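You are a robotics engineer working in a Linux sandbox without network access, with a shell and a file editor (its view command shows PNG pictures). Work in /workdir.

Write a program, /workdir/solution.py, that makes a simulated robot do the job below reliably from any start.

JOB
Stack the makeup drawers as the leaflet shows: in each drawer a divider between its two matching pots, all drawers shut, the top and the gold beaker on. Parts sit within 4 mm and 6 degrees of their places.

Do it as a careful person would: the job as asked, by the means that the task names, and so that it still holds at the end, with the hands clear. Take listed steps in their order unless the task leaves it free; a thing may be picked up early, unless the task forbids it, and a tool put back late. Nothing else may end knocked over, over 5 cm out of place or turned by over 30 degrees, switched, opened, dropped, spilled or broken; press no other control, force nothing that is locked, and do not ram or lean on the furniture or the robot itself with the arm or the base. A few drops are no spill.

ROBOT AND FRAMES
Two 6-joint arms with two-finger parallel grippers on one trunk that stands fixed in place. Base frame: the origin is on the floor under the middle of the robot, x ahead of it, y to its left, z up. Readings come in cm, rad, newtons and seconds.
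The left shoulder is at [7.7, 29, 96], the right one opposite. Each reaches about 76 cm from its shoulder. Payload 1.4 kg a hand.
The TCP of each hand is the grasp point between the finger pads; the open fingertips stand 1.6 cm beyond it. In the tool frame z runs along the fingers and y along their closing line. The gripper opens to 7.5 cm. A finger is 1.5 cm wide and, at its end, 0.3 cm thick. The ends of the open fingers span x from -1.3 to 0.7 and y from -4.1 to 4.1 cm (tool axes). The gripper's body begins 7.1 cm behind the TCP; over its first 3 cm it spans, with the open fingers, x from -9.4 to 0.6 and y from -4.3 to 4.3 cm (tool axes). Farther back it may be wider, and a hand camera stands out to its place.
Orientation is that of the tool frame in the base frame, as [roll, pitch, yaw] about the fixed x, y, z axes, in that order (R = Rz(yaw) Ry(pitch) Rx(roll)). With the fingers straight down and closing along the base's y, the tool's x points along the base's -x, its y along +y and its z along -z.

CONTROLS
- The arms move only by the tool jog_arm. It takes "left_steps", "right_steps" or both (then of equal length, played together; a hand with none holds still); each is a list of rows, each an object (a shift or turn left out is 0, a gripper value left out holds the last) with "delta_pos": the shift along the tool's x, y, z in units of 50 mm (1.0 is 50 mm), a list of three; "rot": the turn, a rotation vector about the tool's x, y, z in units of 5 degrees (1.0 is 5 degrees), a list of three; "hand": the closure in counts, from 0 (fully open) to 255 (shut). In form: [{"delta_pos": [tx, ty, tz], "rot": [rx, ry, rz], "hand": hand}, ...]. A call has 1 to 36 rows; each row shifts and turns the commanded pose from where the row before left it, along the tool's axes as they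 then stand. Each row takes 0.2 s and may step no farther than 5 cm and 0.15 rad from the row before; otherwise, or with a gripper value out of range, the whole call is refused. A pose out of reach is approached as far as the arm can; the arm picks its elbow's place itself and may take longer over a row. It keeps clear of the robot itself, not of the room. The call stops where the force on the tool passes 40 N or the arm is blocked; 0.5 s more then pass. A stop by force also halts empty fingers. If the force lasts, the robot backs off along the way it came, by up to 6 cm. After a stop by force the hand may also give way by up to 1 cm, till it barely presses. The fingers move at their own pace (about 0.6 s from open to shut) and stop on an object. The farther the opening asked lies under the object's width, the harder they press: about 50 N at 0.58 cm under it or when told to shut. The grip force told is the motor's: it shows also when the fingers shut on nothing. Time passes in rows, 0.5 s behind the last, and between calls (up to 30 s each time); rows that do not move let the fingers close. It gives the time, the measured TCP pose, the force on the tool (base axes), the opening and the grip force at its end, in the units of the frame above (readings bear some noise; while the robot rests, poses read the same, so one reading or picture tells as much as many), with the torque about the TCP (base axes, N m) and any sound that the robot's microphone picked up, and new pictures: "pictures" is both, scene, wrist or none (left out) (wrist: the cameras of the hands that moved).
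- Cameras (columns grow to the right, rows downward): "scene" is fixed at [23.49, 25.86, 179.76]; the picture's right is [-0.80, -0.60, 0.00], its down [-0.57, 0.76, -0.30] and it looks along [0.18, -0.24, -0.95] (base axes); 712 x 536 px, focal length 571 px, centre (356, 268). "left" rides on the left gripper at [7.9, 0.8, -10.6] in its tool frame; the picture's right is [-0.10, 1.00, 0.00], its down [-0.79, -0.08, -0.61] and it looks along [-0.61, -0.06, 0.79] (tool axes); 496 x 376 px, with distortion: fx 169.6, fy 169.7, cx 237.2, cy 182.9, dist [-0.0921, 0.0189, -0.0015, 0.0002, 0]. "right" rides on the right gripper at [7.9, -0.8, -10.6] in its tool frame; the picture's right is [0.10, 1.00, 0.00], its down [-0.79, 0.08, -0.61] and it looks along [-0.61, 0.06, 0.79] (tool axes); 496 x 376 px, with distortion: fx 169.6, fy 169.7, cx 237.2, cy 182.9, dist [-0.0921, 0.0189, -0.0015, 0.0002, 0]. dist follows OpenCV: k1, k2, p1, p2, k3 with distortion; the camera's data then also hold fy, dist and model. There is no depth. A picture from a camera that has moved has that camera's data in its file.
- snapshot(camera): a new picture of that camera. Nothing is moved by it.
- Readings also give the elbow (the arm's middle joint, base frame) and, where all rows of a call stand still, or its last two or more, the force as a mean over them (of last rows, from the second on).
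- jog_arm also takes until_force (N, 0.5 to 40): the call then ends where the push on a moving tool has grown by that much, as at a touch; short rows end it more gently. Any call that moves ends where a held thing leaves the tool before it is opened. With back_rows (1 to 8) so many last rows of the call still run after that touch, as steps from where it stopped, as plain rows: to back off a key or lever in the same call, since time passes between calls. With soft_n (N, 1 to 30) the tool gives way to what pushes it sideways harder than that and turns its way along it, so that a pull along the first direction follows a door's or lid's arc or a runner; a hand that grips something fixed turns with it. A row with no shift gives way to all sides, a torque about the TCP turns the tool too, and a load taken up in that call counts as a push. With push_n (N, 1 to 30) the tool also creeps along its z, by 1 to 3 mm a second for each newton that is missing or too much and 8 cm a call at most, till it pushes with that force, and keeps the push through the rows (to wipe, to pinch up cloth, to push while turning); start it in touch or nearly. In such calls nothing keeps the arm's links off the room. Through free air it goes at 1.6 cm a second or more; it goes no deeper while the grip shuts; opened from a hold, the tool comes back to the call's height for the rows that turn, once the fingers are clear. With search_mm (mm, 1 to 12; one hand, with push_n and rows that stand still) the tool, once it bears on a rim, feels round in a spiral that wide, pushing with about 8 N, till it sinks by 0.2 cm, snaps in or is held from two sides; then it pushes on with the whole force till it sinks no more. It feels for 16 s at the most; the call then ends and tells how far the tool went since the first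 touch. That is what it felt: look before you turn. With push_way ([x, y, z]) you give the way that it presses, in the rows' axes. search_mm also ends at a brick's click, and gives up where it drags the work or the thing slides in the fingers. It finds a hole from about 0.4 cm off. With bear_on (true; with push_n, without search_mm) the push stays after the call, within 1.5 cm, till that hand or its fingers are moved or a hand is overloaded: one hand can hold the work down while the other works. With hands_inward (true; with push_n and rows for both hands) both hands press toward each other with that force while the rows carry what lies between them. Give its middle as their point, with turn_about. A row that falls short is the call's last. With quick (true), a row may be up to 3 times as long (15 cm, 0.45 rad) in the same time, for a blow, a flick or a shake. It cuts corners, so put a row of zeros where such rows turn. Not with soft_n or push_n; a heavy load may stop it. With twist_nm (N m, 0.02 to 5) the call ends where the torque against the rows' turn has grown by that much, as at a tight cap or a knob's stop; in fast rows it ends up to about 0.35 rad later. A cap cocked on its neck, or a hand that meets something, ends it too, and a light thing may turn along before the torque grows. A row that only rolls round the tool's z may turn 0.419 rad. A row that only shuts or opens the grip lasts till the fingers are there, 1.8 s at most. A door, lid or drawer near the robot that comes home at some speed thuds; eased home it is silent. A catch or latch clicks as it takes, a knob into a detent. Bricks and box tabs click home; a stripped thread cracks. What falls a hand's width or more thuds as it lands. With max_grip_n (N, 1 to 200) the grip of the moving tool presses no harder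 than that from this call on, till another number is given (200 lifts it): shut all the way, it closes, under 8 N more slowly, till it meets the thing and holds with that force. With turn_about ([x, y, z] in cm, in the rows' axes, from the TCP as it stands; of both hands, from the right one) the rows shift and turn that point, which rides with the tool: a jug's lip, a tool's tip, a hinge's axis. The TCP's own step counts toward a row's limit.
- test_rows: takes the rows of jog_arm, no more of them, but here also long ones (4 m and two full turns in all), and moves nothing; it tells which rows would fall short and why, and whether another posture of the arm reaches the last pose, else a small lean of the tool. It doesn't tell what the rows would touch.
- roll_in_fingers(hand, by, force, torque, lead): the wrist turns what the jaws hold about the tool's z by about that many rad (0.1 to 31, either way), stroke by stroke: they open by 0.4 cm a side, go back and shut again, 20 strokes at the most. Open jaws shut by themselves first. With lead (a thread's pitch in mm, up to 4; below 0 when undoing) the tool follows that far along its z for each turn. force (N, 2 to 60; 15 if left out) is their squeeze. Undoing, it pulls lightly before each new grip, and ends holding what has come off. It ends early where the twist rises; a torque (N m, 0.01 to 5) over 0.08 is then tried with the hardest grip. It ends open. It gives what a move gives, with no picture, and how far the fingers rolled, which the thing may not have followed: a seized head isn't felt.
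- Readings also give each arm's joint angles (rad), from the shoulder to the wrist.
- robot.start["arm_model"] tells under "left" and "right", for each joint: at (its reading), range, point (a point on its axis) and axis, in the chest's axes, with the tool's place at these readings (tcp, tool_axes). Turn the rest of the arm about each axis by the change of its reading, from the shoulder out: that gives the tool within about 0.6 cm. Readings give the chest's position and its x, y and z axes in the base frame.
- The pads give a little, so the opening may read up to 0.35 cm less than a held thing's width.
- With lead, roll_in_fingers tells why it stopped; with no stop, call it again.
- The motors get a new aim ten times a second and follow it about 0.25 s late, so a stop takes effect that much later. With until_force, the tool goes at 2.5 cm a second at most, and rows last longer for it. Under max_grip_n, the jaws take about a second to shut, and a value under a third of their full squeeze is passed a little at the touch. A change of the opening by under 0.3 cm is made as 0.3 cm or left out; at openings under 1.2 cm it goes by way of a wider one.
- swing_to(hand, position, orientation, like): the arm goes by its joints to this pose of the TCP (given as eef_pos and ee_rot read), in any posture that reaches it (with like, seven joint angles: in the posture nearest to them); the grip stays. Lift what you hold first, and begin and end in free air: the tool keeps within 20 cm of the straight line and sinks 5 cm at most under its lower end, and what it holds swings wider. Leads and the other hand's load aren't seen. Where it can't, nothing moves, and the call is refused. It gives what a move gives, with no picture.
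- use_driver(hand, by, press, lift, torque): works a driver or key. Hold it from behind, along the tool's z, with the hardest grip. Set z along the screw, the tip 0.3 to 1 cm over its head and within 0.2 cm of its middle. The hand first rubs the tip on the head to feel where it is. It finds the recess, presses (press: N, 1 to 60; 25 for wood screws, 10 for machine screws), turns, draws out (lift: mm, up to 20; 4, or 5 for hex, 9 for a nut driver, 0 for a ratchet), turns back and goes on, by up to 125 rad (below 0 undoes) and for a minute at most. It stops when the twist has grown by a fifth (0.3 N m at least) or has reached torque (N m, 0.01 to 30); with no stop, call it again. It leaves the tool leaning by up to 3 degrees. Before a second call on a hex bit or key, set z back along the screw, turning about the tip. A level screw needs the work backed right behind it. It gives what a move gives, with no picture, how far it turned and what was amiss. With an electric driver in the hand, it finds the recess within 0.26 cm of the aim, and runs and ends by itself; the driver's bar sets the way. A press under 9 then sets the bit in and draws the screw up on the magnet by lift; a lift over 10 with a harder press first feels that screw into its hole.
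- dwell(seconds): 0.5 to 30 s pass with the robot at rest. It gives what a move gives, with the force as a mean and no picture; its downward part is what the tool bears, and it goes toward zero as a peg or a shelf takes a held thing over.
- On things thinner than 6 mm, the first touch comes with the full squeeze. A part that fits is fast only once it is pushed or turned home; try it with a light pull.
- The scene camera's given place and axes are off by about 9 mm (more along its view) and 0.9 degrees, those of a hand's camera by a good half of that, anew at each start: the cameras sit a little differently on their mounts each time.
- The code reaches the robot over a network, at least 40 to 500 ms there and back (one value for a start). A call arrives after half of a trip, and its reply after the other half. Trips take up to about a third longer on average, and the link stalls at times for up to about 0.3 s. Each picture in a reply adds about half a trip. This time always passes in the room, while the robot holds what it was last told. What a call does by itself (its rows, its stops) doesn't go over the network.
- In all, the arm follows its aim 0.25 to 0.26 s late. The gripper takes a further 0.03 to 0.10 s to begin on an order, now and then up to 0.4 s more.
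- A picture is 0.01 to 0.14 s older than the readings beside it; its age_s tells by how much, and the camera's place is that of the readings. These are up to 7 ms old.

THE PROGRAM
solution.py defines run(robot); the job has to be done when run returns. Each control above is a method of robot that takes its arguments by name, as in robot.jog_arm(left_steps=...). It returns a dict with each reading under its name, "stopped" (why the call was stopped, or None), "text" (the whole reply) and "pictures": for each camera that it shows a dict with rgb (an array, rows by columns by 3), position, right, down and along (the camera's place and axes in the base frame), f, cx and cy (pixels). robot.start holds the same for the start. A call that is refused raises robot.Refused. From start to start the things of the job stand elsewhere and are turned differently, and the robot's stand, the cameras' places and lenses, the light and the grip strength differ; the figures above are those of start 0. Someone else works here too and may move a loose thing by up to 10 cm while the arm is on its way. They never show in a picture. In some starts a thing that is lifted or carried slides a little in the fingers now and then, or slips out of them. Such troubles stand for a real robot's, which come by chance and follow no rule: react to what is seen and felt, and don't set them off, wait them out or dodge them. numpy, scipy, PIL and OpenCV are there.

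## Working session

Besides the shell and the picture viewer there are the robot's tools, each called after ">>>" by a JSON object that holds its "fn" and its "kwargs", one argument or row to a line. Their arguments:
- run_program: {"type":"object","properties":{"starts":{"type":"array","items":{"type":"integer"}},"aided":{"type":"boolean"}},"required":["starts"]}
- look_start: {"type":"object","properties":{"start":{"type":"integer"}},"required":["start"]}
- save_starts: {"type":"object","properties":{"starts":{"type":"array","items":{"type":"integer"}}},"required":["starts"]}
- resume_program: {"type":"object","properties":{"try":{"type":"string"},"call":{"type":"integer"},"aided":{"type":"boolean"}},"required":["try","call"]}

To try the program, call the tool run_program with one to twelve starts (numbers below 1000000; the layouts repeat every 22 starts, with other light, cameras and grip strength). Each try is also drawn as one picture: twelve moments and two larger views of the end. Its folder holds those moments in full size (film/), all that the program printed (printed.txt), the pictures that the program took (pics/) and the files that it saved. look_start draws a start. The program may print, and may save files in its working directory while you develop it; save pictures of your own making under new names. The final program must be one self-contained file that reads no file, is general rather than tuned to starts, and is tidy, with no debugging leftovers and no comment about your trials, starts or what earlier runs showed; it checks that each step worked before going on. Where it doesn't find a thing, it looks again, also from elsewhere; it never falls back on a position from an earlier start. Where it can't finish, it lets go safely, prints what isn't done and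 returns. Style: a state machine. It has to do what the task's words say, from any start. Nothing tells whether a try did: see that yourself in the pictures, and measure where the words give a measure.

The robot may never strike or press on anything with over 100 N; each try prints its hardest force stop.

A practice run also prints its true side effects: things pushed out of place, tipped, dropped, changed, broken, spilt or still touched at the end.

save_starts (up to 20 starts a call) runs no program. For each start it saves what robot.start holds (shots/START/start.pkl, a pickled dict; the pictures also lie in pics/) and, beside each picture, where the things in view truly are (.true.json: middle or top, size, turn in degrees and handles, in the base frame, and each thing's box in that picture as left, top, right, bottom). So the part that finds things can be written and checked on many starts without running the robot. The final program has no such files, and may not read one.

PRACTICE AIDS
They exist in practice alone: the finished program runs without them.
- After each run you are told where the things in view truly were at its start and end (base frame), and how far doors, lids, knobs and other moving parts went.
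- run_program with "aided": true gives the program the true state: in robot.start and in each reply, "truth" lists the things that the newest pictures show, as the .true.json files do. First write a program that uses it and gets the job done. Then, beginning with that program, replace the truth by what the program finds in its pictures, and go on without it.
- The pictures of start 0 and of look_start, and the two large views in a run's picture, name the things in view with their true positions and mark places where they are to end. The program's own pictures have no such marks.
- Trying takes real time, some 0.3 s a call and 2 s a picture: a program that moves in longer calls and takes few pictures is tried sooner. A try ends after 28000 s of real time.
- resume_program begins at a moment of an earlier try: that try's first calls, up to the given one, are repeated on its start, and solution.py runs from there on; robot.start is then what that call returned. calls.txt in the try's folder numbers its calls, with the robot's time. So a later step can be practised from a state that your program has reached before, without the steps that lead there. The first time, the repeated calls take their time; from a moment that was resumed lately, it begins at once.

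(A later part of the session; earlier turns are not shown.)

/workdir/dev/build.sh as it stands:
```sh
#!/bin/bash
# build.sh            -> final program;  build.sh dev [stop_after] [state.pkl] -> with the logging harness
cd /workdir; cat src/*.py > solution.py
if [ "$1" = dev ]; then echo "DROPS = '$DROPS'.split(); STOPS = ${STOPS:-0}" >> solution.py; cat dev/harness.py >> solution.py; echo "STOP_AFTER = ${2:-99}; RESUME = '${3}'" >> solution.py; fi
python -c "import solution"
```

```bash
cd /workdir && cat src/f_job.py
```

```text
# ---------------------------------------------------------------------------------- the job

MOST_SETBACKS = 12
MOST_MISSES = 5
MOST_GLANCES = 4
MOST_LOOKS = 16
SURVEY_POINTS = TABLE_GRID.reshape(*GRID_SHAPE, 3)[::10, ::10].reshape(-1, 3)


def misplacement(part, place):
    """How far the corners of a part's foot are beside their places, and how high above them."""
    offsets = carry(inverse(place) @ part.pose, part.shape.foot) - part.shape.foot
    beside = offsets.mean(0, keepdims=True) if part.shape.turns == ROUND else offsets
    return length(beside[:, :2]).max(), offsets[:, 2]


class Job:
    """The state machine. Each state is a method that returns the next one."""

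    def __init__(self, robot):
        self.robot, self.world, self.steps = robot, World(robot), leaflet()
        self.planner = Planner(self.world, self.steps)
        self.step = self.plan = self.way = self.busy = self.empty_sag = None
        self.setbacks, self.fewest_undone, self.misses = 0, np.inf, []
        self.ending = False

    def run(self, state):
        while state:
            try:
                state = state()
            except (Stopped, self.robot.Refused):
                state = self.recover

    def undone(self):
        return [step for step in self.steps if not step.done]

    def candidates(self):
        spare = [part for part in self.world.parts if part.name == self.step.name and not part.seated]
        return [self.step.part] if self.step.part else spare

    # Moves that end with a look

    def watch(self, arm, goals, afresh=False, **options):
        reply = arm.follow(goals, look=True, **options)
        if arm.held and not self.gripping():
            raise Stopped('the hand is empty')
        return self.world.look(arm, reply, afresh)

    def travel(self, arm, goal, **options):
        if self.busy not in (None, arm):
            self.park(self.busy)
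        self.busy = arm
        if arm.astray:
            arm.realign()
        return self.watch(arm, self.planner.path(arm, goal), afresh=True, learn=0.7, **options)

    def adjust(self, arm, goal, step=1.0, **options):
        if length(to_twist(inverse(arm.tool) @ goal) / spread(12, 35)) > 1:
            raise Stopped('too far for a straight move')
        return self.watch(arm, line(arm.tool, goal, step, 0.05 * step), **options)

    def rise(self, arm, height, **options):
        return self.adjust(arm, arm.highest(arm.tool, height), step=0.5, **options)

    def gripping(self):
        return max(self.plan.width - 0.45, 0.1) < self.plan.arm.opening < self.plan.width + 0.3

    def park(self, arm, **options):
        side = np.sign(arm.linkage.foot[1])
        goal = facing_down((20, 37 * side, 96), 25 * side, 12)
        reply = arm.follow(self.planner.path(arm, goal, 4), learn=0.7, **options)
        self.busy = None
        return reply

    # Searching

    def search_scene(self):
        if self.busy:
            self.park(self.busy)
        view = self.world.view(self.robot.snapshot(camera='scene'), 'scene')
        self.world.find_mat(view, self.world.scene_camera()[0])
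        for part in self.world.parts:
            if not part.found:
                self.world.search(view, self.world.scene_camera, part)

    def search_in(self, arm, view, parts, wanted):
        for part in parts:
            if part.doubtful:
                self.world.search(view, arm.camera, part, anywhere=part in wanted)

    def search_table(self, wanted, fewest_looks=0):
        """Looks at the wanted parts from near, and at more and more of the mat while any of them is missing."""
        self.search_scene()
        unseen, visited, looks = SURVEY_POINTS, [], dict.fromkeys(wanted, 0)
        while len(visited) < MOST_LOOKS:
            unseen = unseen[self.world.near_mat(unseen, 4)]
            unclear = [part for part in wanted if part.doubtful and looks[part] < 2]
            suspects, thorough = [part for part in unclear if part.found], len(visited) >= fewest_looks
            points = np.vstack([part.pose[:3, 3] + 2 * Z for part in suspects] + [unseen])
            lookout = self.planner.lookout(points, np.r_[[1] * len(suspects), [0.04] * len(unseen)], visited)
            if not lookout or thorough and not unclear:
                return
            arm, tool, shown = lookout
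            view, _ = self.travel(arm, tool, opening=FULL_OPENING)
            self.world.find_mat(view, arm.camera()[0], NEAR)
            self.search_in(arm, view, self.world.parts, wanted if thorough else ())
            unseen, visited = unseen[~shown[len(suspects):]], visited + [tool[:3, 3]]
            for part in itertools.compress(suspects, shown):
                looks[part] += 1
                if looks[part] == 2 and part.found and part.merit < SURE_MATCH:
                    part.mirages.append(part.pose[:3, 3])
                    part.forget()
            if not all(part.found for part in suspects):
                looks.update({part: 0 for part in suspects if not part.found})
                self.search_scene()

    def sight_part(self, move, goal, **options):
        """Moves, and finds the planned part anew. Tells whether it is where it was thought to be."""
        arm, part = self.plan.arm, self.plan.part
        expected, part.merit = part.pose, 0.0
        view, _ = move(arm, goal, **options)
        self.search_in(arm, view, [other for other in self.world.parts if other is part or not other.found], [part])
        if part.merit < GOOD_MATCH:
            return False
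        angle, like = yaw_of(inverse(part.pose) @ expected), 2 * np.pi / part.shape.turns
        part.relabel(angle if part.shape.turns == ROUND else like * round(angle / like))
        return length(to_twist(inverse(expected) @ part.pose) / spread(1.5, 10)) < 1

    def tower_seen(self, merits, least=SURE_MATCH):
        return any((merits.get(step.part) or 0) > least for step in self.steps if step.done)

    def base_strayed(self):
        """Whether the base has been moved off its site while it was still empty."""
        return self.step is self.steps[1] and misplacement(self.world.base, self.planner.site)[0] > 3

    # Where the part is to go

    @property
    def onto_mat(self):
        return self.plan.spot is not None or not self.step.support

    def target(self):
        return self.planner.goal(self.step) if self.plan.spot is None else self.plan.spot

    def tool_for(self, offset):
        """The tool pose that holds the part at an offset from its target."""
        return self.target() @ offset @ inverse(self.plan.part.relative)

    def hovering(self):
        return self.tool_for(raised(self.step.landing, self.step.hover))

    def offset(self):
        """The part's pose as seen from its target."""
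        return inverse(self.target()) @ self.plan.part.pose

    def misplacement(self, offset=np.eye(4)):
        return misplacement(self.plan.part, self.target() @ offset)

    def home(self):
        """Whether the part is in its seat."""
        beside, heights = misplacement(self.plan.part, self.planner.goal(self.step))
        return beside < self.step.leeway and -1 < heights.mean() and heights.max() < self.step.headroom

    def steer(self, offset, tolerance):
        """Brings the part to an offset from its target by sight."""
        for attempt in range(5):
            self.adjust(self.plan.arm, self.tool_for(offset), step=0.5)
            beside, heights = self.misplacement(offset)
            if self.plan.arm.borne or beside < tolerance + 0.02 * attempt and np.abs(heights).max() < 0.35:
                break

    def sink(self, offsets, circle, pace):
        """Lowers the part through offsets from its target, circling a little so that it finds its way in."""
        way = [raised(offsets[0], (self.offset() - offsets[0])[2, 3])]
        for offset in offsets:
            way += line(way[-1], offset, pace, pace / 4)
        rows = np.arange(len(way))
        radii, angles = circle * np.minimum(np.minimum(rows, rows[::-1]) / 2, 1), rows * np.pi / 3 + len(self.misses)
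        twists = radii[:, None] * np.c_[np.cos(angles), np.sin(angles), np.zeros((len(rows), 3)), np.sin(0.6 * angles)]
        twists *= (1, 0.3 if self.step.kind == 'divider' else 1, 0, 0, 0, 0.06)
        self.watch(self.plan.arm, self.tool_for(np.array(way) @ from_twist(twists))[1:], learn=0)
        return self.misplacement()[1].max()

    # States

    def survey(self):
        for arm in self.world.arms:
            self.world.find_fingers(arm, self.robot.start)
            self.world.find_fingers(arm, self.park(arm, opening=FULL_OPENING, look=True))
        self.search_table(self.world.parts, fewest_looks=8)
        return self.next_step if self.world.base.found and self.planner.choose_site() else self.give_up

    def next_step(self):
        undone = self.undone()
        if not undone:
            return self.finish
        if len(undone) < self.fewest_undone:
            self.setbacks, self.fewest_undone = 0, len(undone)
        if undone[0].kind in ('frame', 'top'):
            drawer = [step for step in self.steps if step.done and step.kind == 'drawer'][-1]
            drawer.part.seated = misplacement(drawer.part, self.planner.goal(drawer))[0] < drawer.leeway
        return self.choose_grip

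    def choose_grip(self):
        if self.setbacks > MOST_SETBACKS:
            return self.give_up
        if self.base_strayed():
            self.world.base.seated = False
        self.step = self.undone()[0]
        if not self.step.support and self.setbacks and self.world.base.found:
            self.planner.choose_site()
        parts = [part for part in self.candidates() if part.found]
        self.plan = self.planner.transfer(self.step, parts) if parts else None
        if not self.plan:
            return self.find_again
        self.plan.part.relabel(self.plan.relabel)
        self.plan.origin = self.plan.part.pose
        return self.approach

    def find_again(self):
        self.setbacks += 3
        for part in self.candidates():
            part.lose_sight()
        self.search_table(self.candidates())
        return self.choose_grip

    def approach(self):
        arm, part, grip = self.plan.arm, self.plan.part, self.plan.grip
        part.doubt(spread((0.3, 0.3, 0), np.array([0, 0, 2])) + self.world.racked(part, part.pose) * LEAN)
        there = self.sight_part(self.travel, raised(part.pose @ grip, PICK_LIFT),
                                opening=self.planner.opening(part, self.plan.width))
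        merits = [part.merit]
        while there and len(merits) < 5:
            above = raised(part.pose @ grip, 3.4)
            if merits[1:] and length(to_twist(inverse(above) @ arm.tool) / spread((0.3, 0.25, 0.6), 2.5)) < 1:
                break
            there = self.sight_part(self.adjust, above)
            merits.append(part.merit)
        if max(merits) < SURE_MATCH or part.merit < GOOD_MATCH:
            self.planner.failed_picks[arm].append(self.plan.origin @ grip)
            return self.find_again
        if not there:
            self.setbacks += 0.5
            return self.choose_grip
        stacked = part.kind in ('frame', 'top') and part.holder is self.world.base
        return self.check if stacked and self.home() else self.grasp

    def grasp(self):
        arm, part, grip = self.plan.arm, self.plan.part, self.plan.grip
        for _ in range(3):
            self.adjust(arm, part.pose @ grip, step=0.6, learn=0.15)
            if part.merit < NO_MATCH:
                self.setbacks += 1
                self.rise(arm, 4)
                return self.choose_grip
            error = to_twist(inverse(arm.tool) @ part.pose @ grip)
            if length(error / spread(1.5, 15)) > 1:
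                return self.recover
            if length(error / spread((0.3, 0.2, 0.3), 2.5)) < 1:
                break
        else:
            return self.recover
        arm.grip(0, max_grip_n=self.plan.squeeze)
        if not self.gripping():
            arm.grip(self.planner.opening(part, self.plan.width))
            self.rise(arm, 4)
            return self.find_again
        # The pads centre the part between them, and leave its place along them as it is.
        error = to_twist(inverse(arm.tool) @ part.pose @ grip)
        part.put(arm.tool @ from_twist(error * (1, 0, 1, 0, 1, 0)) @ inverse(grip), np.zeros(6), arm)
        part.doubt(spread((0.1, 0.07, 0.1), 1), grip)
        arm.held = self.step.part = part
        part.fell_from, self.empty_sag, self.misses = None, arm.sag, []
        beside, heights = self.misplacement()
        if self.step.kind == 'drawer' and not self.onto_mat and beside < 4 and heights.max() < self.step.headroom:
            return self.slide_shut
        return self.lift

    def lift(self):
        arm = self.plan.arm
        height = arm.tool[2, 3] + 3.5
        for _ in range(2):
            if arm.tool[2, 3] < height - 1.2:
                self.rise(arm, height - arm.tool[2, 3], learn=0.85)
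        return self.bring

    def bring(self):
        arm = self.plan.arm
        if self.onto_mat:
            self.travel(arm, self.tool_for(shift(z=2)))
            return self.stand_on_mat
        if self.base_strayed() or not self.planner.can_seat(arm, self.step):
            return self.set_aside
        self.world.base.doubt(spread((0.1, 0.1, 0), np.array([0, 0, 0.5])))
        _, merits = self.travel(arm, arm.highest(self.hovering(), arm.held.shape.sway, 0.06))
        return self.line_up if self.tower_seen(merits) else self.find_tower

    def set_aside(self):
        """Takes the load to a free spot on the mat, where it can be gripped anew."""
        self.setbacks += 2
        self.plan.spot = self.planner.spot_for_load(self.plan.arm, self.plan.origin)
        return self.let_go if self.plan.spot is None else self.bring

    def find_tower(self):
        """Looks past the load from other places."""
        arm, base, visited = self.plan.arm, self.world.base, []
        self.setbacks += 1
        view, _ = self.rise(arm, 1)
        while len(visited) < MOST_GLANCES:
            goal = self.planner.glance(arm, view, self.hovering(), visited)
            if goal is None:
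                break
            visited.append(goal[:3, 3])
            view, merits = self.travel(arm, goal)
            if not self.tower_seen(merits, CLEAR_MATCH):
                base.doubt(spread((0.7, 0.7, 0), np.array([0, 0, 4])))
                merits = self.world.observe(view, arm.camera)
            if self.tower_seen(merits, CLEAR_MATCH):
                self.travel(arm, self.hovering())
                return self.line_up
            base.merit = 0.0
            if self.world.search(view, arm.camera, base) and self.setbacks <= MOST_SETBACKS:
                return self.bring
        # A base that is still empty is fetched anew.
        base.seated = self.step is not self.steps[1]
        return self.set_aside

    def stand_on_mat(self):
        self.adjust(self.plan.arm, self.tool_for(shift(z=0.9)), step=0.5)
        self.sink([shift(z=-0.6)], 0, 0.15)
        return self.release

    def line_up(self):
        arm = self.plan.arm
        self.way = max(self.step.ways_in(self.misses), key=lambda way: arm.angles_for(self.tool_for(way))[1].min())
        if self.planner.can_seat(arm, self.step):
            self.steer(self.way[0], 0.13)
            if self.step.kind in ('frame', 'top', 'beaker'):
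                self.steer(raised(self.way[0], -0.5), 0.07)
        if self.planner.can_seat(arm, self.step):
            return self.enter
        self.rise(arm, 2)
        return self.set_aside

    def enter(self):
        slotted = self.step.kind == 'divider'
        circle = 0.1 + 0.025 * len(self.misses) if slotted else 0.04 * len(self.misses[1:])
        inside = self.sink(self.way[1:], circle, 0.09) < 0.8 * self.step.mouth
        if inside and slotted:
            inside = self.sink([raised(self.step.landing, 0.8)], 0.03, 0.2) < 1.6
        return self.seat if inside else self.back_out

    def seat(self):
        step = self.step
        for _ in range(3 * (step.kind == 'pot')):
            self.steer(shift(z=0.4), 0.08)
            self.sink([shift(z=-0.05)], 0, 0.1)
            if self.misplacement()[0] < 0.16:
                break
        for press in (0.3, 0.8, 1.5):
            if self.misplacement()[1].max() < step.headroom / 2:
                break
            self.sink([raised(step.landing, -press)], 0.08 * press, 0.25)
        if self.misplacement()[1].max() > step.headroom:
            return self.back_out
        return self.slide_shut if step.kind == 'drawer' else self.release

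    def slide_shut(self):
        for press in (0.15, 0.35):
            self.adjust(self.plan.arm, self.tool_for(shift(0, press, -0.05)), step=0.15, learn=0)
            if self.offset()[1, 3] > -0.1:
                break
        return self.release

    def back_out(self):
        self.misses.append(self.offset())
        height = self.step.mouth + 1.0 - self.misplacement()[1].min()
        _, merits = self.rise(self.plan.arm, height, afresh=True, learn=0)
        if len(self.misses) < MOST_MISSES:
            return self.line_up if self.tower_seen(merits) else self.find_tower
        self.planner.shun(self.step, self.plan.grip)
        below = self.step.support.part
        if self.step.kind in ('drawer', 'beaker') and below is not self.world.base:
            # The part below is still empty, and may have been knocked off its pins.
            below.seated = False
            below.doubt(spread((0.8, 0.8, 0.3), 4))
        return self.set_aside

    def release(self):
        arm, part = self.plan.arm, self.plan.part
        resting = part.pose
        arm.held, arm.sag = None, self.empty_sag
        if self.onto_mat:
            self.world.lay(part, resting, 0.3, 2)
        else:
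            part.put(resting, spread(0.12, 1.2), self.world.base)
        arm.grip(self.plan.width + 1.1)
        part.merit = 0.0
        self.rise(arm, 4, learn=0.7)
        return self.finish if self.ending else self.check

    def check(self):
        step, part = self.step, self.plan.part
        if part.merit < SURE_MATCH:
            part.doubt(spread(0.5, 4))
            self.rise(self.plan.arm, 2)
        if part.merit < GOOD_MATCH:
            return self.find_again
        if self.plan.spot is not None or step.support and not self.home():
            self.setbacks += 1
            return self.choose_grip
        if step.support:
            part.put(self.target(), spread((0.03, 0.008, 0.02), np.array([0.1, 0.1, 0.2])), self.world.base)
        part.seated = True
        return self.next_step if step.support else self.show_base

    def show_base(self):
        """Lets the other hand's camera see the base before a load hides it, so that both arms agree on its place."""
        arm, base = next(arm for arm in self.world.arms if arm is not self.plan.arm), self.world.base
        step = self.step = self.steps[1]
        costs = self.planner.place_costs(arm, step, self.planner.goal(step))
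        if np.isinf(costs).all():
            return self.next_step
        tool = self.planner.goal(step) @ GRIPS[step.kind].poses[costs.argmin()]
        view, merits = self.travel(arm, raised(tool, step.hover), opening=FULL_OPENING)
        if not self.tower_seen(merits):
            self.setbacks += 1
            base.merit = 0.0
            base.seated = self.world.search(view, arm.camera, base)
        return self.next_step

    def recover(self):
        """Backs off after a stop or a failed grip, and goes on from what the hand still holds."""
        arm = self.busy
        self.setbacks += 1
        if arm and arm.held and not self.gripping():
            return self.find_dropped
        if self.setbacks > MOST_SETBACKS + 4:
            return self.let_go if arm and arm.held else self.report
        if arm:
            self.rise(arm, 4, learn=0)
        if self.ending or self.setbacks > MOST_SETBACKS:
            return self.give_up
        if not (arm and arm.held):
            if self.plan:
                self.planner.failed_picks[self.plan.arm].append(self.plan.origin @ self.plan.grip)
            return self.choose_grip if self.step else self.survey
        if self.onto_mat and self.misplacement()[0] < 6:
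            self.planner.blocked_spots.append((arm.held.shape, self.target()))
            return self.set_aside
        return self.bring

    def find_dropped(self):
        arm, part = self.plan.arm, self.plan.part
        arm.held, arm.sag, part.fell_from = None, self.empty_sag, part.pose
        part.forget()
        view, _ = self.rise(arm, 5, opening=self.plan.width + 1.1)
        if not self.onto_mat:
            merit, T = self.world.best_match(view, arm.camera()[0], part, [self.target()])
            if merit > SURE_MATCH and length((T - self.target())[:3, 3]) < 1.5:
                part.put(T, spread(0.12, 1.2), self.world.base)
                return self.check
        if not self.world.search(view, arm.camera, part, anywhere=True):
            self.world.lay(part, part.fell_from, 1, 5)
        if part.doubtful:
            self.search_table([part])
        return self.choose_grip

    def give_up(self):
        self.ending = True
        return self.set_aside if self.busy and self.busy.held else self.finish

    def let_go(self):
        """The last resort: lowers the load until it is borne, and opens the hand."""
        arm, self.ending = self.plan.arm, True
        part, arm.held = arm.held, None
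        try:
            arm.play(line(arm.aim, raised(arm.aim, MAT_TOP - 1 - part.pose[2, 3]), 0.5), until_force=6)
        except Stopped:
            pass
        part.forget()
        arm.grip(self.plan.width + 1.1)
        self.rise(arm, 5)
        return self.finish

    def finish(self):
        self.ending = True
        if self.busy:
            self.park(self.busy)
        return self.report

    def report(self):
        if self.undone():
            print('Not done:', ', '.join(map(str, self.undone())))


def run(robot):
    job = Job(robot)
    job.run(job.survey)
```

```bash
cd /workdir && dev/build.sh dev && awk 'length>120' src/*.py | wc -l && cat dev/dg.sh && ls runs | tail -5
```

```text
0
#!/bin/bash
# digest without the steps that went plainly
python /workdir/dev/digest.py "$@" | sed -E 's/ ?[a-z]{3}[0-9]+[LR]:a{2,3}g{1,2}u{1,2}b(l{1,5}es{0,5}p{0,2}r|mmr)( |$)/ /g; s/ +/ /g' | awk '/^0/{printf "\n%s",$0;next}{printf "%s",$0}' | sed -E 's/ +/ /g' | cut -c1-${W:-600}; echo
043_start233
043_start234
043_start235
043_start236
043_start4412
```

>>> {"fn": "run_program", "kwargs": {
  "starts": [229,234,237,238,239,240],
  "aided": true
}}

```text
start 229: the program ran to its end; ended at 937 s after 254 calls; force stops 0; side effects: none; picture: runs/044_start229/film.png
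truly, at the start (base frame, cm): drawer tower base middle [59.1, -3.7, 78.1], turned -125.0 degrees; makeup drawer middle [51.7, 35.8, 76.6], turned -90.0 degrees; drawer divider middle [55.7, -16.7, 76.7], turned -90.0 degrees; face balm pot middle [39.7, -15.6, 76.1], turned -90.0 degrees; face balm pot middle [46.7, -22.7, 76.1], turned -90.0 degrees; stacking frame middle [64.9, 18.2, 77.5], turned -90.0 degrees; makeup drawer middle [52.4, 18.3, 76.6], turned -90.0 degrees; drawer divider middle [55.7, -20.7, 76.7], turned -90.0 degrees; eye shadow pot middle [39.6, -29.6, 76.1], turned -90.0 degrees; eye shadow pot middle [48.5, -16.9, 76.1], turned 1.0 degrees; stacking frame middle [33.8, 14.0, 77.3], turned -91.0 degrees; makeup drawer middle [39.9, 35.9, 76.6], turned -90.0 degrees; drawer divider middle [55.7, -24.7, 76.7], turned -90.0 degrees; lip balm pot middle [41.3, -21.4, 76.1], turned -169.0 degrees; lip balm pot middle [46.6, -29.7, 76.1], turned -90.0 degrees; tower top middle [65.0, 35.7, 76.7], turned -90.0 degrees
truly, at the end (base frame, cm): drawer tower base middle [47.1, -1.2, 78.1], turned -104.0 degrees; makeup drawer middle [46.1, -1.0, 78.3], turned -104.0 degrees; drawer divider middle [47.0, -1.2, 87.6], turned -104.0 degrees; stacking frame middle [47.1, -1.2, 83.3], turned -104.0 degrees; makeup drawer middle [46.0, -1.0, 82.9], turned -105.0 degrees; drawer divider middle [46.9, -1.2, 83.0], turned -105.0 degrees; stacking frame middle [47.2, -1.2, 87.9], turned -104.0 degrees; makeup drawer middle [46.2, -1.0, 87.5], turned -104.0 degrees; tower top middle [47.2, -1.3, 91.7], turned -104.0 degrees; brush beaker middle [48.1, 2.0, 93.9], turned -62.0 degrees; divider holder middle [55.6, -20.6, 75.4], turned -91.0 degrees

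start 234: the program ran to its end; ended at 918 s after 302 calls; force stops 0; side effects: none; picture: runs/044_start234/film.png
truly, at the start (base frame, cm): drawer tower base middle [58.8, -1.7, 78.1], turned -102.0 degrees; makeup drawer middle [50.9, 33.1, 76.6], turned -89.0 degrees; drawer divider middle [55.9, -19.3, 76.7], turned -89.0 degrees; face balm pot middle [39.9, -18.5, 76.1], turned -89.0 degrees; face balm pot middle [46.9, -25.4, 76.1], turned -89.0 degrees; stacking frame middle [64.4, 15.8, 77.5], turned -89.0 degrees; makeup drawer middle [51.9, 15.7, 76.6], turned -89.0 degrees; drawer divider middle [55.9, -23.3, 76.7], turned -89.0 degrees; eye shadow pot middle [40.0, -32.5, 76.1], turned -89.0 degrees; eye shadow pot middle [46.9, -18.4, 76.1], turned -89.0 degrees; stacking frame middle [34.8, 12.6, 77.5], turned -88.0 degrees; makeup drawer middle [39.1, 33.0, 76.6], turned -89.0 degrees; drawer divider middle [56.0, -27.3, 76.7], turned -89.0 degrees; lip balm pot middle [38.3, -26.5, 76.1], turned 150.0 degrees; lip balm pot middle [46.9, -33.5, 76.1], turned 24.0 degrees; tower top middle [64.2, 33.3, 76.7], turned -89.0 degrees
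truly, at the end (base frame, cm): drawer tower base middle [46.0, -3.6, 78.1], turned -105.0 degrees; makeup drawer middle [45.0, -3.3, 78.3], turned -104.0 degrees; drawer divider middle [46.0, -3.4, 87.6], turned -105.0 degrees; stacking frame middle [46.1, -3.5, 83.3], turned -105.0 degrees; makeup drawer middle [45.1, -3.2, 82.9], turned -105.0 degrees; drawer divider middle [45.8, -3.6, 78.4], turned -104.0 degrees; stacking frame middle [46.1, -3.5, 87.9], turned -105.0 degrees; makeup drawer middle [45.1, -3.2, 87.5], turned -105.0 degrees; drawer divider middle [45.9, -3.4, 83.0], turned -104.0 degrees; lip balm pot middle [46.7, -0.5, 87.4], turned -145.0 degrees; lip balm pot middle [45.2, -6.2, 87.4], turned 55.0 degrees; tower top middle [46.2, -3.5, 91.7], turned -105.0 degrees; brush beaker middle [47.1, -0.2, 93.9], turned -42.0 degrees; divider holder middle [56.0, -23.3, 75.4], turned -89.0 degrees

start 237: the program ran to its end; ended at 829 s after 251 calls; force stops 0; side effects: none; picture: runs/044_start237/film.png
truly, at the start (base frame, cm): drawer tower base middle [58.7, 0.4, 78.1], turned -153.0 degrees; makeup drawer middle [50.0, 34.3, 76.6], turned -89.0 degrees; drawer divider middle [55.4, -18.1, 76.7], turned -89.0 degrees; face balm pot middle [39.4, -17.4, 76.1], turned -89.0 degrees; face balm pot middle [46.5, -24.3, 76.1], turned -89.0 degrees; stacking frame middle [63.6, 17.1, 77.5], turned -89.0 degrees; makeup drawer middle [51.1, 16.8, 76.6], turned -89.0 degrees; drawer divider middle [55.5, -22.1, 76.7], turned -89.0 degrees; eye shadow pot middle [39.7, -31.4, 76.1], turned -89.0 degrees; eye shadow pot middle [46.4, -17.3, 76.1], turned -89.0 degrees; stacking frame middle [37.4, 10.1, 77.5], turned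 -75.0 degrees; makeup drawer middle [38.2, 34.0, 76.6], turned -89.0 degrees; drawer divider middle [55.5, -26.1, 76.7], turned -89.0 degrees; lip balm pot middle [39.5, -24.4, 76.1], turned -89.0 degrees; lip balm pot middle [46.6, -31.3, 76.1], turned -89.0 degrees; tower top middle [63.3, 34.6, 76.7], turned -89.0 degrees
truly, at the end (base frame, cm): drawer tower base middle [44.7, -4.8, 78.1], turned -164.0 degrees; makeup drawer middle [44.5, -3.7, 78.3], turned -164.0 degrees; stacking frame middle [44.7, -4.8, 83.3], turned -164.0 degrees; makeup drawer middle [44.4, -3.8, 82.9], turned -164.0 degrees; stacking frame middle [44.7, -4.9, 87.9], turned -164.0 degrees; makeup drawer middle [44.4, -3.8, 87.5], turned -164.0 degrees; tower top middle [44.8, -4.9, 91.7], turned -164.0 degrees; brush beaker middle [48.0, -4.0, 93.9], turned -74.0 degrees; divider holder middle [55.5, -22.0, 75.4], turned -89.0 degrees

start 238: the program ran to its end; ended at 940 s after 282 calls; force stops 0; side effects: none; picture: runs/044_start238/film.png
truly, at the start (base frame, cm): drawer tower base middle [55.5, -6.1, 78.1], turned -46.0 degrees; makeup drawer middle [46.4, 30.1, 76.6], turned -91.0 degrees; drawer divider middle [50.0, -22.5, 76.7], turned -91.0 degrees; face balm pot middle [34.0, -21.3, 76.1], turned -91.0 degrees; face balm pot middle [42.5, -29.7, 76.1], turned -159.0 degrees; stacking frame middle [59.4, 12.4, 77.5], turned -91.0 degrees; makeup drawer middle [46.9, 12.6, 76.6], turned -91.0 degrees; drawer divider middle [50.0, -26.5, 76.7], turned -91.0 degrees; eye shadow pot middle [33.9, -35.3, 76.1], turned -91.0 degrees; eye shadow pot middle [41.0, -21.4, 76.1], turned -91.0 degrees; stacking frame middle [29.7, 13.8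, 77.5], turned 127.0 degrees; makeup drawer middle [34.6, 30.2, 76.6], turned -91.0 degrees; drawer divider middle [49.9, -30.5, 76.7], turned -91.0 degrees; lip balm pot middle [33.9, -28.3, 76.1], turned -91.0 degrees; lip balm pot middle [40.9, -35.4, 76.1], turned -91.0 degrees; tower top middle [59.7, 29.9, 76.7], turned -91.0 degrees
truly, at the end (base frame, cm): drawer tower base middle [36.2, -7.0, 78.1], turned -90.0 degrees; makeup drawer middle [35.1, -7.1, 78.3], turned -90.0 degrees; drawer divider middle [36.0, -7.1, 83.0], turned -90.0 degrees; stacking frame middle [36.3, -7.0, 87.9], turned -90.0 degrees; makeup drawer middle [35.2, -7.1, 82.9], turned -90.0 degrees; eye shadow pot middle [36.0, -9.9, 82.8], turned 14.0 degrees; eye shadow pot middle [36.0, -4.2, 82.8], turned -8.0 degrees; stacking frame middle [36.3, -7.0, 83.3], turned -90.0 degrees; makeup drawer middle [35.2, -6.9, 87.5], turned -90.0 degrees; drawer divider middle [36.1, -6.8, 87.6], turned -90.0 degrees; lip balm pot middle [36.1, -4.0, 87.4], turned -5.0 degrees; lip balm pot middle [36.0, -9.7, 87.4], turned 10.0 degrees; tower top middle [36.4, -6.9, 91.7], turned -90.0 degrees; brush beaker middle [36.4, -3.5, 93.9], turned -83.0 degrees; divider holder middle [50.0, -26.5, 75.4], turned -91.0 degrees; red t-shirt middle [55.3, 51.4, 78.4], its own corners (two of the hem, then the upper outer ends) [[56.0, 42.0, 74.3], [53.4, 52.4, 74.2], [68.1, 43.3, 75.2], [49.3, 44.5, 74.1]], the middle of its top edge [58.4, 62.4, 74.5], 12% lying open

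start 239: the program ran to its end; ended at 867 s after 246 calls; force stops 0; side effects: none; picture: runs/044_start239/film.png
truly, at the start (base frame, cm): drawer tower base middle [52.1, 1.2, 78.1], turned -6.0 degrees; makeup drawer middle [52.0, 33.9, 76.6], turned -91.0 degrees; drawer divider middle [55.7, -18.6, 76.7], turned -91.0 degrees; face balm pot middle [39.7, -17.4, 76.1], turned -91.0 degrees; face balm pot middle [48.2, -24.1, 76.1], turned -149.0 degrees; stacking frame middle [65.1, 16.3, 77.5], turned -91.0 degrees; makeup drawer middle [52.6, 16.4, 76.6], turned -91.0 degrees; drawer divider middle [55.6, -22.6, 76.7], turned -91.0 degrees; eye shadow pot middle [39.5, -31.4, 76.1], turned -91.0 degrees; eye shadow pot middle [46.7, -17.5, 76.1], turned -91.0 degrees; stacking frame middle [38.7, 18.1, 77.5], turned 9.0 degrees; makeup drawer middle [40.2, 34.1, 76.6], turned -91.0 degrees; drawer divider middle [55.6, -26.6, 76.7], turned -91.0 degrees; lip balm pot middle [39.6, -24.4, 76.1], turned -91.0 degrees; lip balm pot middle [47.4, -30.9, 76.1], turned 167.0 degrees; tower top middle [65.3, 33.8, 76.7], turned -91.0 degrees
truly, at the end (base frame, cm): drawer tower base middle [42.0, -2.5, 78.1], turned -92.0 degrees; makeup drawer middle [41.0, -2.5, 78.3], turned -92.0 degrees; drawer divider middle [41.8, -2.5, 78.4], turned -92.0 degrees; stacking frame middle [42.1, -2.5, 87.9], turned -91.0 degrees; makeup drawer middle [41.0, -2.5, 82.9], turned -92.0 degrees; drawer divider middle [41.8, -2.6, 83.0], turned -92.0 degrees; stacking frame middle [42.0, -2.5, 83.3], turned -92.0 degrees; makeup drawer middle [41.0, -2.6, 87.5], turned -92.0 degrees; drawer divider middle [41.8, -2.6, 87.6], turned -92.0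 degrees; lip balm pot middle [41.9, 0.3, 87.4], turned -13.0 degrees; lip balm pot middle [41.7, -5.5, 87.4], turned -102.0 degrees; tower top middle [42.1, -2.5, 91.7], turned -91.0 degrees; brush beaker middle [42.2, 0.9, 93.9], turned -59.0 degrees; divider holder middle [55.6, -22.6, 75.4], turned -91.0 degrees

start 240: the program ran to its end; ended at 863 s after 253 calls; force stops 0; side effects: none; picture: runs/044_start240/film.png
truly, at the start (base frame, cm): drawer tower base middle [60.1, -1.8, 78.1], turned 51.0 degrees; makeup drawer middle [50.4, 35.5, 76.6], turned -90.0 degrees; drawer divider middle [54.8, -17.0, 76.7], turned -90.0 degrees; face balm pot middle [38.8, -16.0, 76.1], turned -90.0 degrees; face balm pot middle [47.6, -24.0, 76.1], turned -104.0 degrees; stacking frame middle [63.7, 18.0, 77.5], turned -90.0 degrees; makeup drawer middle [51.2, 18.0, 76.6], turned -90.0 degrees; drawer divider middle [54.8, -21.0, 76.7], turned -90.0 degrees; eye shadow pot middle [38.8, -30.0, 76.1], turned -90.0 degrees; eye shadow pot middle [45.8, -16.0, 76.1], turned -90.0 degrees; stacking frame middle [38.1, 15.0, 77.5], turned 91.0 degrees; makeup drawer middle [38.6, 35.5, 76.6], turned -90.0 degrees; drawer divider middle [54.8, -25.0, 76.7], turned -90.0 degrees; lip balm pot middle [38.8, -23.0, 76.1], turned -90.0 degrees; lip balm pot middle [45.8, -30.0, 76.1], turned -90.0 degrees; tower top middle [63.7, 35.5, 76.7], turned -90.0 degrees
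truly, at the end (base frame, cm): drawer tower base middle [44.7, -4.0, 78.1], turned 179.0 degrees; makeup drawer middle [44.7, -2.9, 78.3], turned 179.0 degrees; stacking frame middle [44.7, -4.0, 87.9], turned 180.0 degrees; makeup drawer middle [44.8, -3.0, 82.9], turned 179.0 degrees; stacking frame middle [44.7, -4.0, 83.3], turned 179.0 degrees; makeup drawer middle [44.6, -3.0, 87.5], turned 180.0 degrees; lip balm pot middle [47.5, -3.7, 87.4], turned -107.0 degrees; lip balm pot middle [41.7, -3.7, 87.4], turned -71.0 degrees; tower top middle [44.7, -4.0, 91.7], turned 180.0 degrees; brush beaker middle [48.0, -3.9, 93.9], turned -66.0 degrees; divider holder middle [54.8, -21.0, 75.4], turned -91.0 degrees
```

```bash
cd /workdir && W=520 dev/dg.sh '044*' | sed -E 's/div[0-9]+[LR]:a+g+ubl+eesr ?//g; s/pot[0-9]+[LR]:aagubles+r ?//g; s/ FINISH cpu [0-9]+ site//; s/v{8,}//'; for d in runs/044_*; do echo $d $(cat $d/printed.txt | head -3); done
```

```text
044_start229  dra6R:aagpr div11R:aagubleXlleesr (([46.5, -2. ]), -105)
044_start234  fra6L:aaguubllleXllleXllleXlllller div7R:aagublleXllleesr div11R:aagubleXleesr bea16R:aaggubllllesssXlllesssXlllesssXller (([46.5, -4. ]), -105)
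044_start237  pot7R:aagggubllesssr (([43.5, -6. ]), -165)
044_start238  dra2L:aagubllleX FIND_TOWER ???lespr fra10L:aagubllleXlllleXlleXlller (([36., -8.]), -90)
044_start239  dra6L:aagub FIND_TOWER ???lespr (([42., -2.]), -90)
044_start240  pot7R:a top15L:aaaagubllllller (([43.5, -4. ]), 180)

runs/044_start229
runs/044_start234
runs/044_start237
runs/044_start238
runs/044_start239
runs/044_start240
```

```bash
cd /workdir && cat dev/harness.py | head -90; for s in 229 234; do echo == $s; python dev/digest.py "044_start$s" | cut -c1-260 | head -8; grep -n -i "show_ba" -A3 runs/044_start$s/log.txt | cut -c1-220 | head -12; done
```

```text
# ======== development only
import pickle, traceback, os, time as _time
np.set_printoptions(precision=2, suppress=True, linewidth=220)
def tilt_of(T): return np.arccos(np.clip(T[2, 2], -1, 1))
RNG = np.random.default_rng(); STATE = 'survey'
class Rec:
    def __init__(s, robot): s.r = robot; s.start = robot.start; s.Refused = robot.Refused; s.n = 0; s.pics = 0; s.last = robot.start; s.calls = []
    def __getattr__(s, name):
        if name.startswith('__'): raise AttributeError(name)
        def call(**k):
            key = [a for a in k if a.endswith('_steps')]; fake = False
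            if STOPS and name == 'jog_arm' and STATE not in ('recover', 'release', 'finish') and len(k[key[0]]) > 2 and RNG.random() < STOPS:
                rows = k[key[0]]; fake = True
                k[key[0]] = rows[:RNG.integers(1, len(rows))] + [{'delta_pos': [0, 0, -0.1], 'rot': (RNG.normal(size=3) * (.1, .1, .4) * (STATE in ('approach', 'bring', 'survey'))).tolist()}]
            before = s.last
            try: r = getattr(s.r, name)(**k)
            except s.Refused as e: LOG('   REFUSED', name, str(e)[:150]); raise
            if fake: r = dict(r, stopped='injected')
            if name == 'swing_to':
                e = k['hand'] + '_eef_pos'; LOG('   SWING', np.array(r[e]) - k['position'], 'dt', round(r['t'] - before.get('t', 0), 1))
            s.n += 1; s.last = r
            s.calls.append((s.n, name, k, {a: b for a, b in r.items() if a not in ('pictures', 'truth')}))
            if r.get('stopped'): LOG('   STOPPED', r['stopped'])
            if r.get('sound') or 'sound' in r.get('text', '') or 'heard' in r.get('text', ''): LOG('   SOUND', [l for l in r['text'].split('\n') if 'sound' in l or 'heard' in l])
            return r
        return call
_out = None; JOB = None; REC = None; TRACE = []
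def LOG(*a): print(*a, file=_out, flush=True)
def _truth(reply):
    H = dict(base=3.3, frame=2.7, top=1.9, drawer=1.8, divider=1.55, pot=1.35, beaker=3.5); o = []
    for t in reply.get('truth', []):
        k = t['name'].split()[-1]
        if k in H: o.append((k, pose(spin(Z, t['yaw'] * DEG), t['centre']) @ shift(0, .8 * (k == 'drawer'), -H[k]), t['tilt']))
    return o
def _snap(tag, view, eye, reply, cam):
    cv2.imwrite(f'v{REC.n:04d}.jpg', reply['pictures'][cam]['rgb'][..., ::-1], [1, 97])
    TRACE.append(dict(n=REC.n, tag=tag, eye=eye, pic={k: v for k, v in reply['pictures'][cam].items() if k != 'rgb'}, covered=np.packbits(view.covered), truth=reply.get('truth'),
                      parts=[(p.kind, p.colour, p.pose, isinstance(p.holder, Arm)) for p in JOB.world.known()]))
_look = World.look
def look(self, arm, reply, *afresh):
    view, m = _look(self, arm, reply, *afresh); j = JOB; s = f" #{REC.n} {STATE[:7]} {arm.side[0]} w{arm.opening:.2f} Fz{reply[arm.side + '_contact_force'][2]:.0f} off{arm.reading[2, 3] - arm.aim[2, 3]:.1f}"
    f = lambda T: '%.1f %.1f %.1f/%.1f %.1f %.1f' % (*to_twist(T)[:3] * 10, *to_twist(T)[3:] / DEG)
    try:
        p = j.plan.part
        if STATE in ('approach', 'grasp') and not arm.held: s += ' T@g ' + f(inverse(p.pose) @ arm.tool @ inverse(j.plan.grip) if 0 else inverse(p.pose @ shift(*j.plan.grip[:3, 3])) @ arm.tool @ inverse(pose(j.plan.grip[:3, :3])))
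        elif STATE not in ('survey', 'find_again', 'find_dropped'):
            s += ' P@g ' + f(inverse(j.target()) @ p.pose)
            if arm.held and STATE in ('lift', 'bring', 'back_out', 'recover'): s += ' hand ' + f(p.relative @ j.plan.grip)
            tr = _truth(reply)
            if tr and j.step.support and j.plan.spot is None:
                near = lambda q: min([t for t in tr if t[0] == q.kind], key=lambda t: length(t[1][:3, 3] - q.pose[:3, 3] - ZOFF[0]))
                a, b = near(p), near(j.step.support.part); ZOFF[0] = b[1][:3, 3] - j.step.support.part.pose[:3, 3]; E = inverse(b[1] @ j.step.seat) @ a[1]
                s += ' TRUE %.1f %.1f %.1f' % tuple(E[:3, 3] * 10) + f" {yaw_of(E) / DEG:.0f} t{a[2]}"
    except Exception: pass
    LOG(s, '|', ' '.join(f'{q.kind[:2]}{"*" * (j.plan is not None and q is j.plan.part)}{x * 100:.0f}' for q, x in m.items() if x is not None and (STATE == 'survey' or x < .35 or j.plan and q is j.plan.part or j.step and j.step.support and q is j.step.support.part)))
    _snap(STATE, view, arm.camera()[0], reply, arm.side)
    return view, m
World.look = look; ZOFF = [np.zeros(3)]
if hasattr(World, 'check_tower'):
    _ct = World.check_tower
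    def _check_tower(self, view, arm):
        a = inverse(arm.camera()[0]) @ self.base.pose; r = _ct(self, view, arm)
        if r: LOG('TOWER_MOVED', REC.n, STATE, to_twist(inverse(a) @ inverse(arm.camera()[0]) @ self.base.pose)[:3] * 10)
        return r
    World.check_tower = _check_tower
_cd = World.check_drawer
def _check_drawer(self, view, camera, d, m):
    a = d.rest; _cd(self, view, camera, d, m)
    if d.rest is not a: LOG('DRAWER_OUT', d.relative[1, 3].round(2))
World.check_drawer = _check_drawer
_init = Stopped.__init__
Stopped.__init__ = lambda s, *a: (_init(s, *a), LOG('   RAISED', str(a[0])[:40]))[0]
if DROPS:
    _leaflet = leaflet
    leaflet = lambda: [s for s in _leaflet() if s.kind not in ('pot', 'divider')]
    _play = Arm.play; _dropped = set(); _rng = np.random.default_rng()
    def _play2(self, aims, **o):
        if STATE == 'bring' and self.held and self.held not in _dropped and self.held.kind in DROPS:
            _dropped.add(self.held); k = int(_rng.integers(4, min(12, len(aims) - 2))); jog = REC.r.jog_arm; LOG('FORCED_DROP', k, len(aims))
            def hack(**kw):
                kw[self.side + '_steps'][k]['hand'] = int(255 * max(0, 1 - (self.opening + 1.5) / 7.5)); return jog(**kw)
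            REC.jog_arm = lambda **kw: (hack(**kw), setattr(REC, 'n', REC.n + 1))[0]
            try: _play(self, aims[:k + 3])
            finally: del REC.jog_arm
            raise Stopped('forced drop')
        return _play(self, aims, **o)
    Arm.play = _play2
def _save(name, state):
    JOB.robot = JOB.world.robot = None
== 229
044_start229 vvvvvvvv bas0R:aaguubmmr dra2L:aagublllespr div2R:aagublleesr pot2R:aagublessssr pot2R:aagublessr
   fra6L:aagubllller dra6L:aagubllespr dra6R:aagpr div7R:aagubleesr pot7R:aagublllessr pot7R:aagublessr
   fra10L:aagublller dra11L:aagubllespr div11R:aagubleXlleesr pot11R:aagubllessr pot11R:aagublesssssr
   top15L:aagublller bea16R:aagubller FINISH  cpu 72 site (([46.5, -2. ]), -105)
19: #30 show_ba l w7.50 Fz2 off0.2 P@g 0.0 3.2 -16.5/0.0 0.0 0.0 TRUE -0.0 3.2 -16.5 -0 t0 | ba*54
20-APPROACH yellow drawer at 2 cm left at [52.42 35.   74.79] lean 0 yaw -91 grip [ 2.02 -3.75  2.81] tilt 19 cost 0.5 spot None
21- #31 approac l w1.88 Fz-0 off0.2 T@g -1.8 1.1 56.4/-0.3 0.1 0.5 | dr*60
22- #32 approac l w1.88 Fz1 off0.5 T@g -1.2 1.0 35.7/0.3 0.1 0.1 | dr*61
== 234
044_start234 vvvvvvvvv bas0R:aaguubmmr dra2L:aagublesppr div2R:aaaagublleesr pot2R:aagublessssr pot2R:aagubllessssr
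   fra6L:aaguubllleXllleXllleXlllller dra6L:aagublespr div7R:aagublleXllleesr pot7R:aagubllessr pot7R:aagubllessr
   fra10L:aagubllller dra11L:aagublllespr div11R:aagubleXleesr pot11R:aagublesssr pot11R:aagubllesssssr
   top15L:aaguubllller bea16R:aaggubllllesssXlllesssXlllesssXller FINISH  cpu 93 site (([46.5, -4. ]), -105)
20: #29 show_ba l w7.51 Fz-1 off-0.3 P@g 0.0 3.2 -16.5/0.0 0.0 0.0 TRUE -0.0 3.2 -16.5 -0 t0 | ba*37
21-APPROACH yellow drawer at 2 cm left at [52.37 32.78 74.78] lean 0 yaw -89 grip [ 2.02 -3.75  2.81] tilt 19 cost 0.4 spot None
22- #30 approac l w1.86 Fz0 off-0.3 T@g -2.4 3.1 54.2/0.3 0.3 0.5 | dr*64
23- #31 approac l w1.86 Fz0 off0.2 T@g -0.4 -1.1 34.8/-0.4 0.0 0.0 | dr*63
```

```bash
cd /workdir && cat dev/replay2.py; ls shots | tr '\n' ' '; grep -n "show_ba" runs/043_start229/log.txt runs/043_start234/log.txt | cut -c1-200; sed -n 90,140p dev/harness.py
```

```text
# replay2.py RUN [srcdir] [last_call]: feeds a dev run's replies and pictures to the program again -> tmp/rp/log.txt
import sys,glob,os,json,pickle
RUN=glob.glob('/workdir/runs/'+sys.argv[1])[0]; SRC=sys.argv[2] if len(sys.argv)>2 else '/workdir/src'; LAST=int(sys.argv[3]) if len(sys.argv)>3 else 9999
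for _f in sorted(glob.glob(SRC+'/*.py')): exec(compile(open(_f).read(),_f,'exec'))
DROPS=[]; STOPS=0
exec(open('/workdir/dev/harness.py').read()); STOP_AFTER=99; RESUME=''
class Mock:
    class Refused(Exception): pass
    def __init__(s):
        s.start=pickle.load(open('/workdir/shots/%s/start.pkl'%RUN.split('start')[-1],'rb'))
        s.tr,calls=pickle.load(open(RUN+'/trace.pkl','rb')); s.calls=calls[:LAST]; s.truth={t['n']:t['truth'] for t in s.tr}
        s.files=[f for f in sorted(glob.glob(RUN+'/pics/*.json')) if '/000_' not in f and 'true' not in f]
    def pic(s,cam):
        f=s.files.pop(0); assert cam in f.split('/')[-1],f
        d=json.load(open(f)); d['rgb']=cv2.imread(f[:-4]+'png')[...,::-1].copy(); return d
    def next(s,name,k):
        if not s.calls: raise KeyboardInterrupt
        n,nm,kk,r=s.calls.pop(0)
        if nm!=name or set(kk)!=set(k): 
            if name=='jog_arm' and nm==name and 'pictures' in k and 'pictures' not in kk and [a for a in k if 'steps' in a]==[a for a in kk if 'steps' in a]: return s.next(name,k)
            LOG('OUT OF STEP',n); raise KeyboardInterrupt
        r=dict(r,pictures={})
        if s.truth.get(n): r['truth']=s.truth[n]
        cam=k.get('camera') or k.get('pictures') and ('left' if 'left_steps' in k else 'right')
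        if cam: r['pictures'][cam]=s.pic(cam)
        return r
    def snapshot(s,**k): return s.next('snapshot',k)
    def jog_arm(s,**k): return s.next('jog_arm',k)
    def swing_to(s,**k): return s.next('swing_to',k)
if os.environ.get('HOOK'): exec(open(os.environ['HOOK']).read())
OUT=os.environ.get('OUT','/workdir/tmp/rp'); os.makedirs(OUT,exist_ok=True); os.chdir(OUT); os.system('rm -f *')
run(Mock())
0 1 10 11 12 13 14 15 16 17 18 19 2 20 21 22 23 3 4 4412 5 6 7 8 9 runs/043_start229/log.txt:19: #30 show_ba l w7.50 Fz-0 off-0.0 P@g -0.1 1.9 0.4/0.0 -0.3 -0.1 | ba*1
runs/043_start229/log.txt:45: #58 show_ba l w7.50 Fz0 off0.2 P@g 0.9 -0.8 0.4/-0.0 -0.1 0.2 | ba*37
runs/043_start234/log.txt:19: #28 show_ba l w7.51 Fz-1 off-0.0 P@g 0.4 1.5 0.3/-0.1 -0.3 0.2 | ba*1 fr24
runs/043_start234/log.txt:69: #79 show_ba l w7.48 Fz1 off-0.3 P@g -0.6 -0.5 0.4/-0.1 -0.2 0.2 | fr25 ba*57
    JOB.robot = JOB.world.robot = None
    for a in JOB.world.arms: a.robot = None
    pickle.dump((JOB, state, REC.n), open(name, 'wb')); _attach()
def _attach():
    JOB.robot = JOB.world.robot = REC
    for a in JOB.world.arms: a.robot = REC
def run(robot):
    global _out, JOB, REC, STATE
    _out = open('log.txt', 'w'); REC = Rec(robot)
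    import sys, types
    mod = sys.modules.setdefault('sol', types.ModuleType('sol'))
    for k, v in list(globals().items()):
        if isinstance(v, type) and v.__module__ == Job.__module__ and v is not Job: v.__module__ = 'sol'; setattr(mod, k, v)
    Job.__module__ = 'sol'; mod.Job = Job
    if RESUME:
        JOB, name, REC.n = pickle.load(open(RESUME, 'rb')); _attach(); state = getattr(JOB, name)
        for p in JOB.world.parts: p.shape = SHAPES[p.kind]
        for a, b in zip(JOB.steps, leaflet()): vars(a).update({k: v for k, v in vars(b).items() if k not in ('part', 'support')})
        JOB.misses = []; JOB.fewest_undone = 99; JOB.ending = False
        JOB.planner.seat_costs = {s: JOB.planner.seat_cost(s) for s in JOB.steps}
    else:
        JOB = Job(REC); state = JOB.survey
    def traced(name, method):
        def wrapper(self):
            global STATE
            STATE = name
            if name == 'next_step':
                done = sum(s.done for s in self.steps); _save(f'state{done:02d}_{REC.n}.pkl', name)
                if done >= STOP_AFTER: raise KeyboardInterrupt
            extra = ''
            if name == 'approach':
                p = self.plan; extra = f"{self.step} {p.arm.side} at {p.part.pose[:3, 3]} lean {tilt_of(p.part.pose) / DEG:.0f} yaw {yaw_of(p.part.pose) / DEG:.0f} grip {p.grip[:3, 3]} tilt {tilt_of(p.grip @ pose(FINGERS_DOWN)) / DEG:.0f} cost {p.cost:.1f} spot {None if p.spot is None else (p.spot[:2, 3], round(yaw_of(p.spot) / DEG))}"
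            if extra or name in ('recover', 'give_up', 'find_again', 'finish', 'find_dropped', 'find_tower', 'set_aside', 'let_go'): LOG(name.upper(), extra)
            return method(self)
        return wrapper
    names = list(vars(Job)); helpers = ('target', 'tool_for', 'misplacement', 'candidates')
    import inspect
    for name in names[names.index('survey'):]:
        m = vars(Job)[name]
        if inspect.isfunction(m) and name not in helpers and m.__code__.co_argcount == 1: setattr(Job, name, traced(name, m))
    state = getattr(JOB, state.__name__); t0 = _time.process_time()
    try: JOB.run(state)
    except KeyboardInterrupt: pass
    except Exception: LOG(traceback.format_exc()); print('CRASH', traceback.format_exc()[-300:])
    LOG('end cpu', round(_time.process_time() - t0), 'site', JOB.planner.site is not None and (JOB.planner.site[:2, 3], round(yaw_of(JOB.planner.site) / DEG)))
    pickle.dump((TRACE, REC.calls), open('trace.pkl', 'wb'))
```

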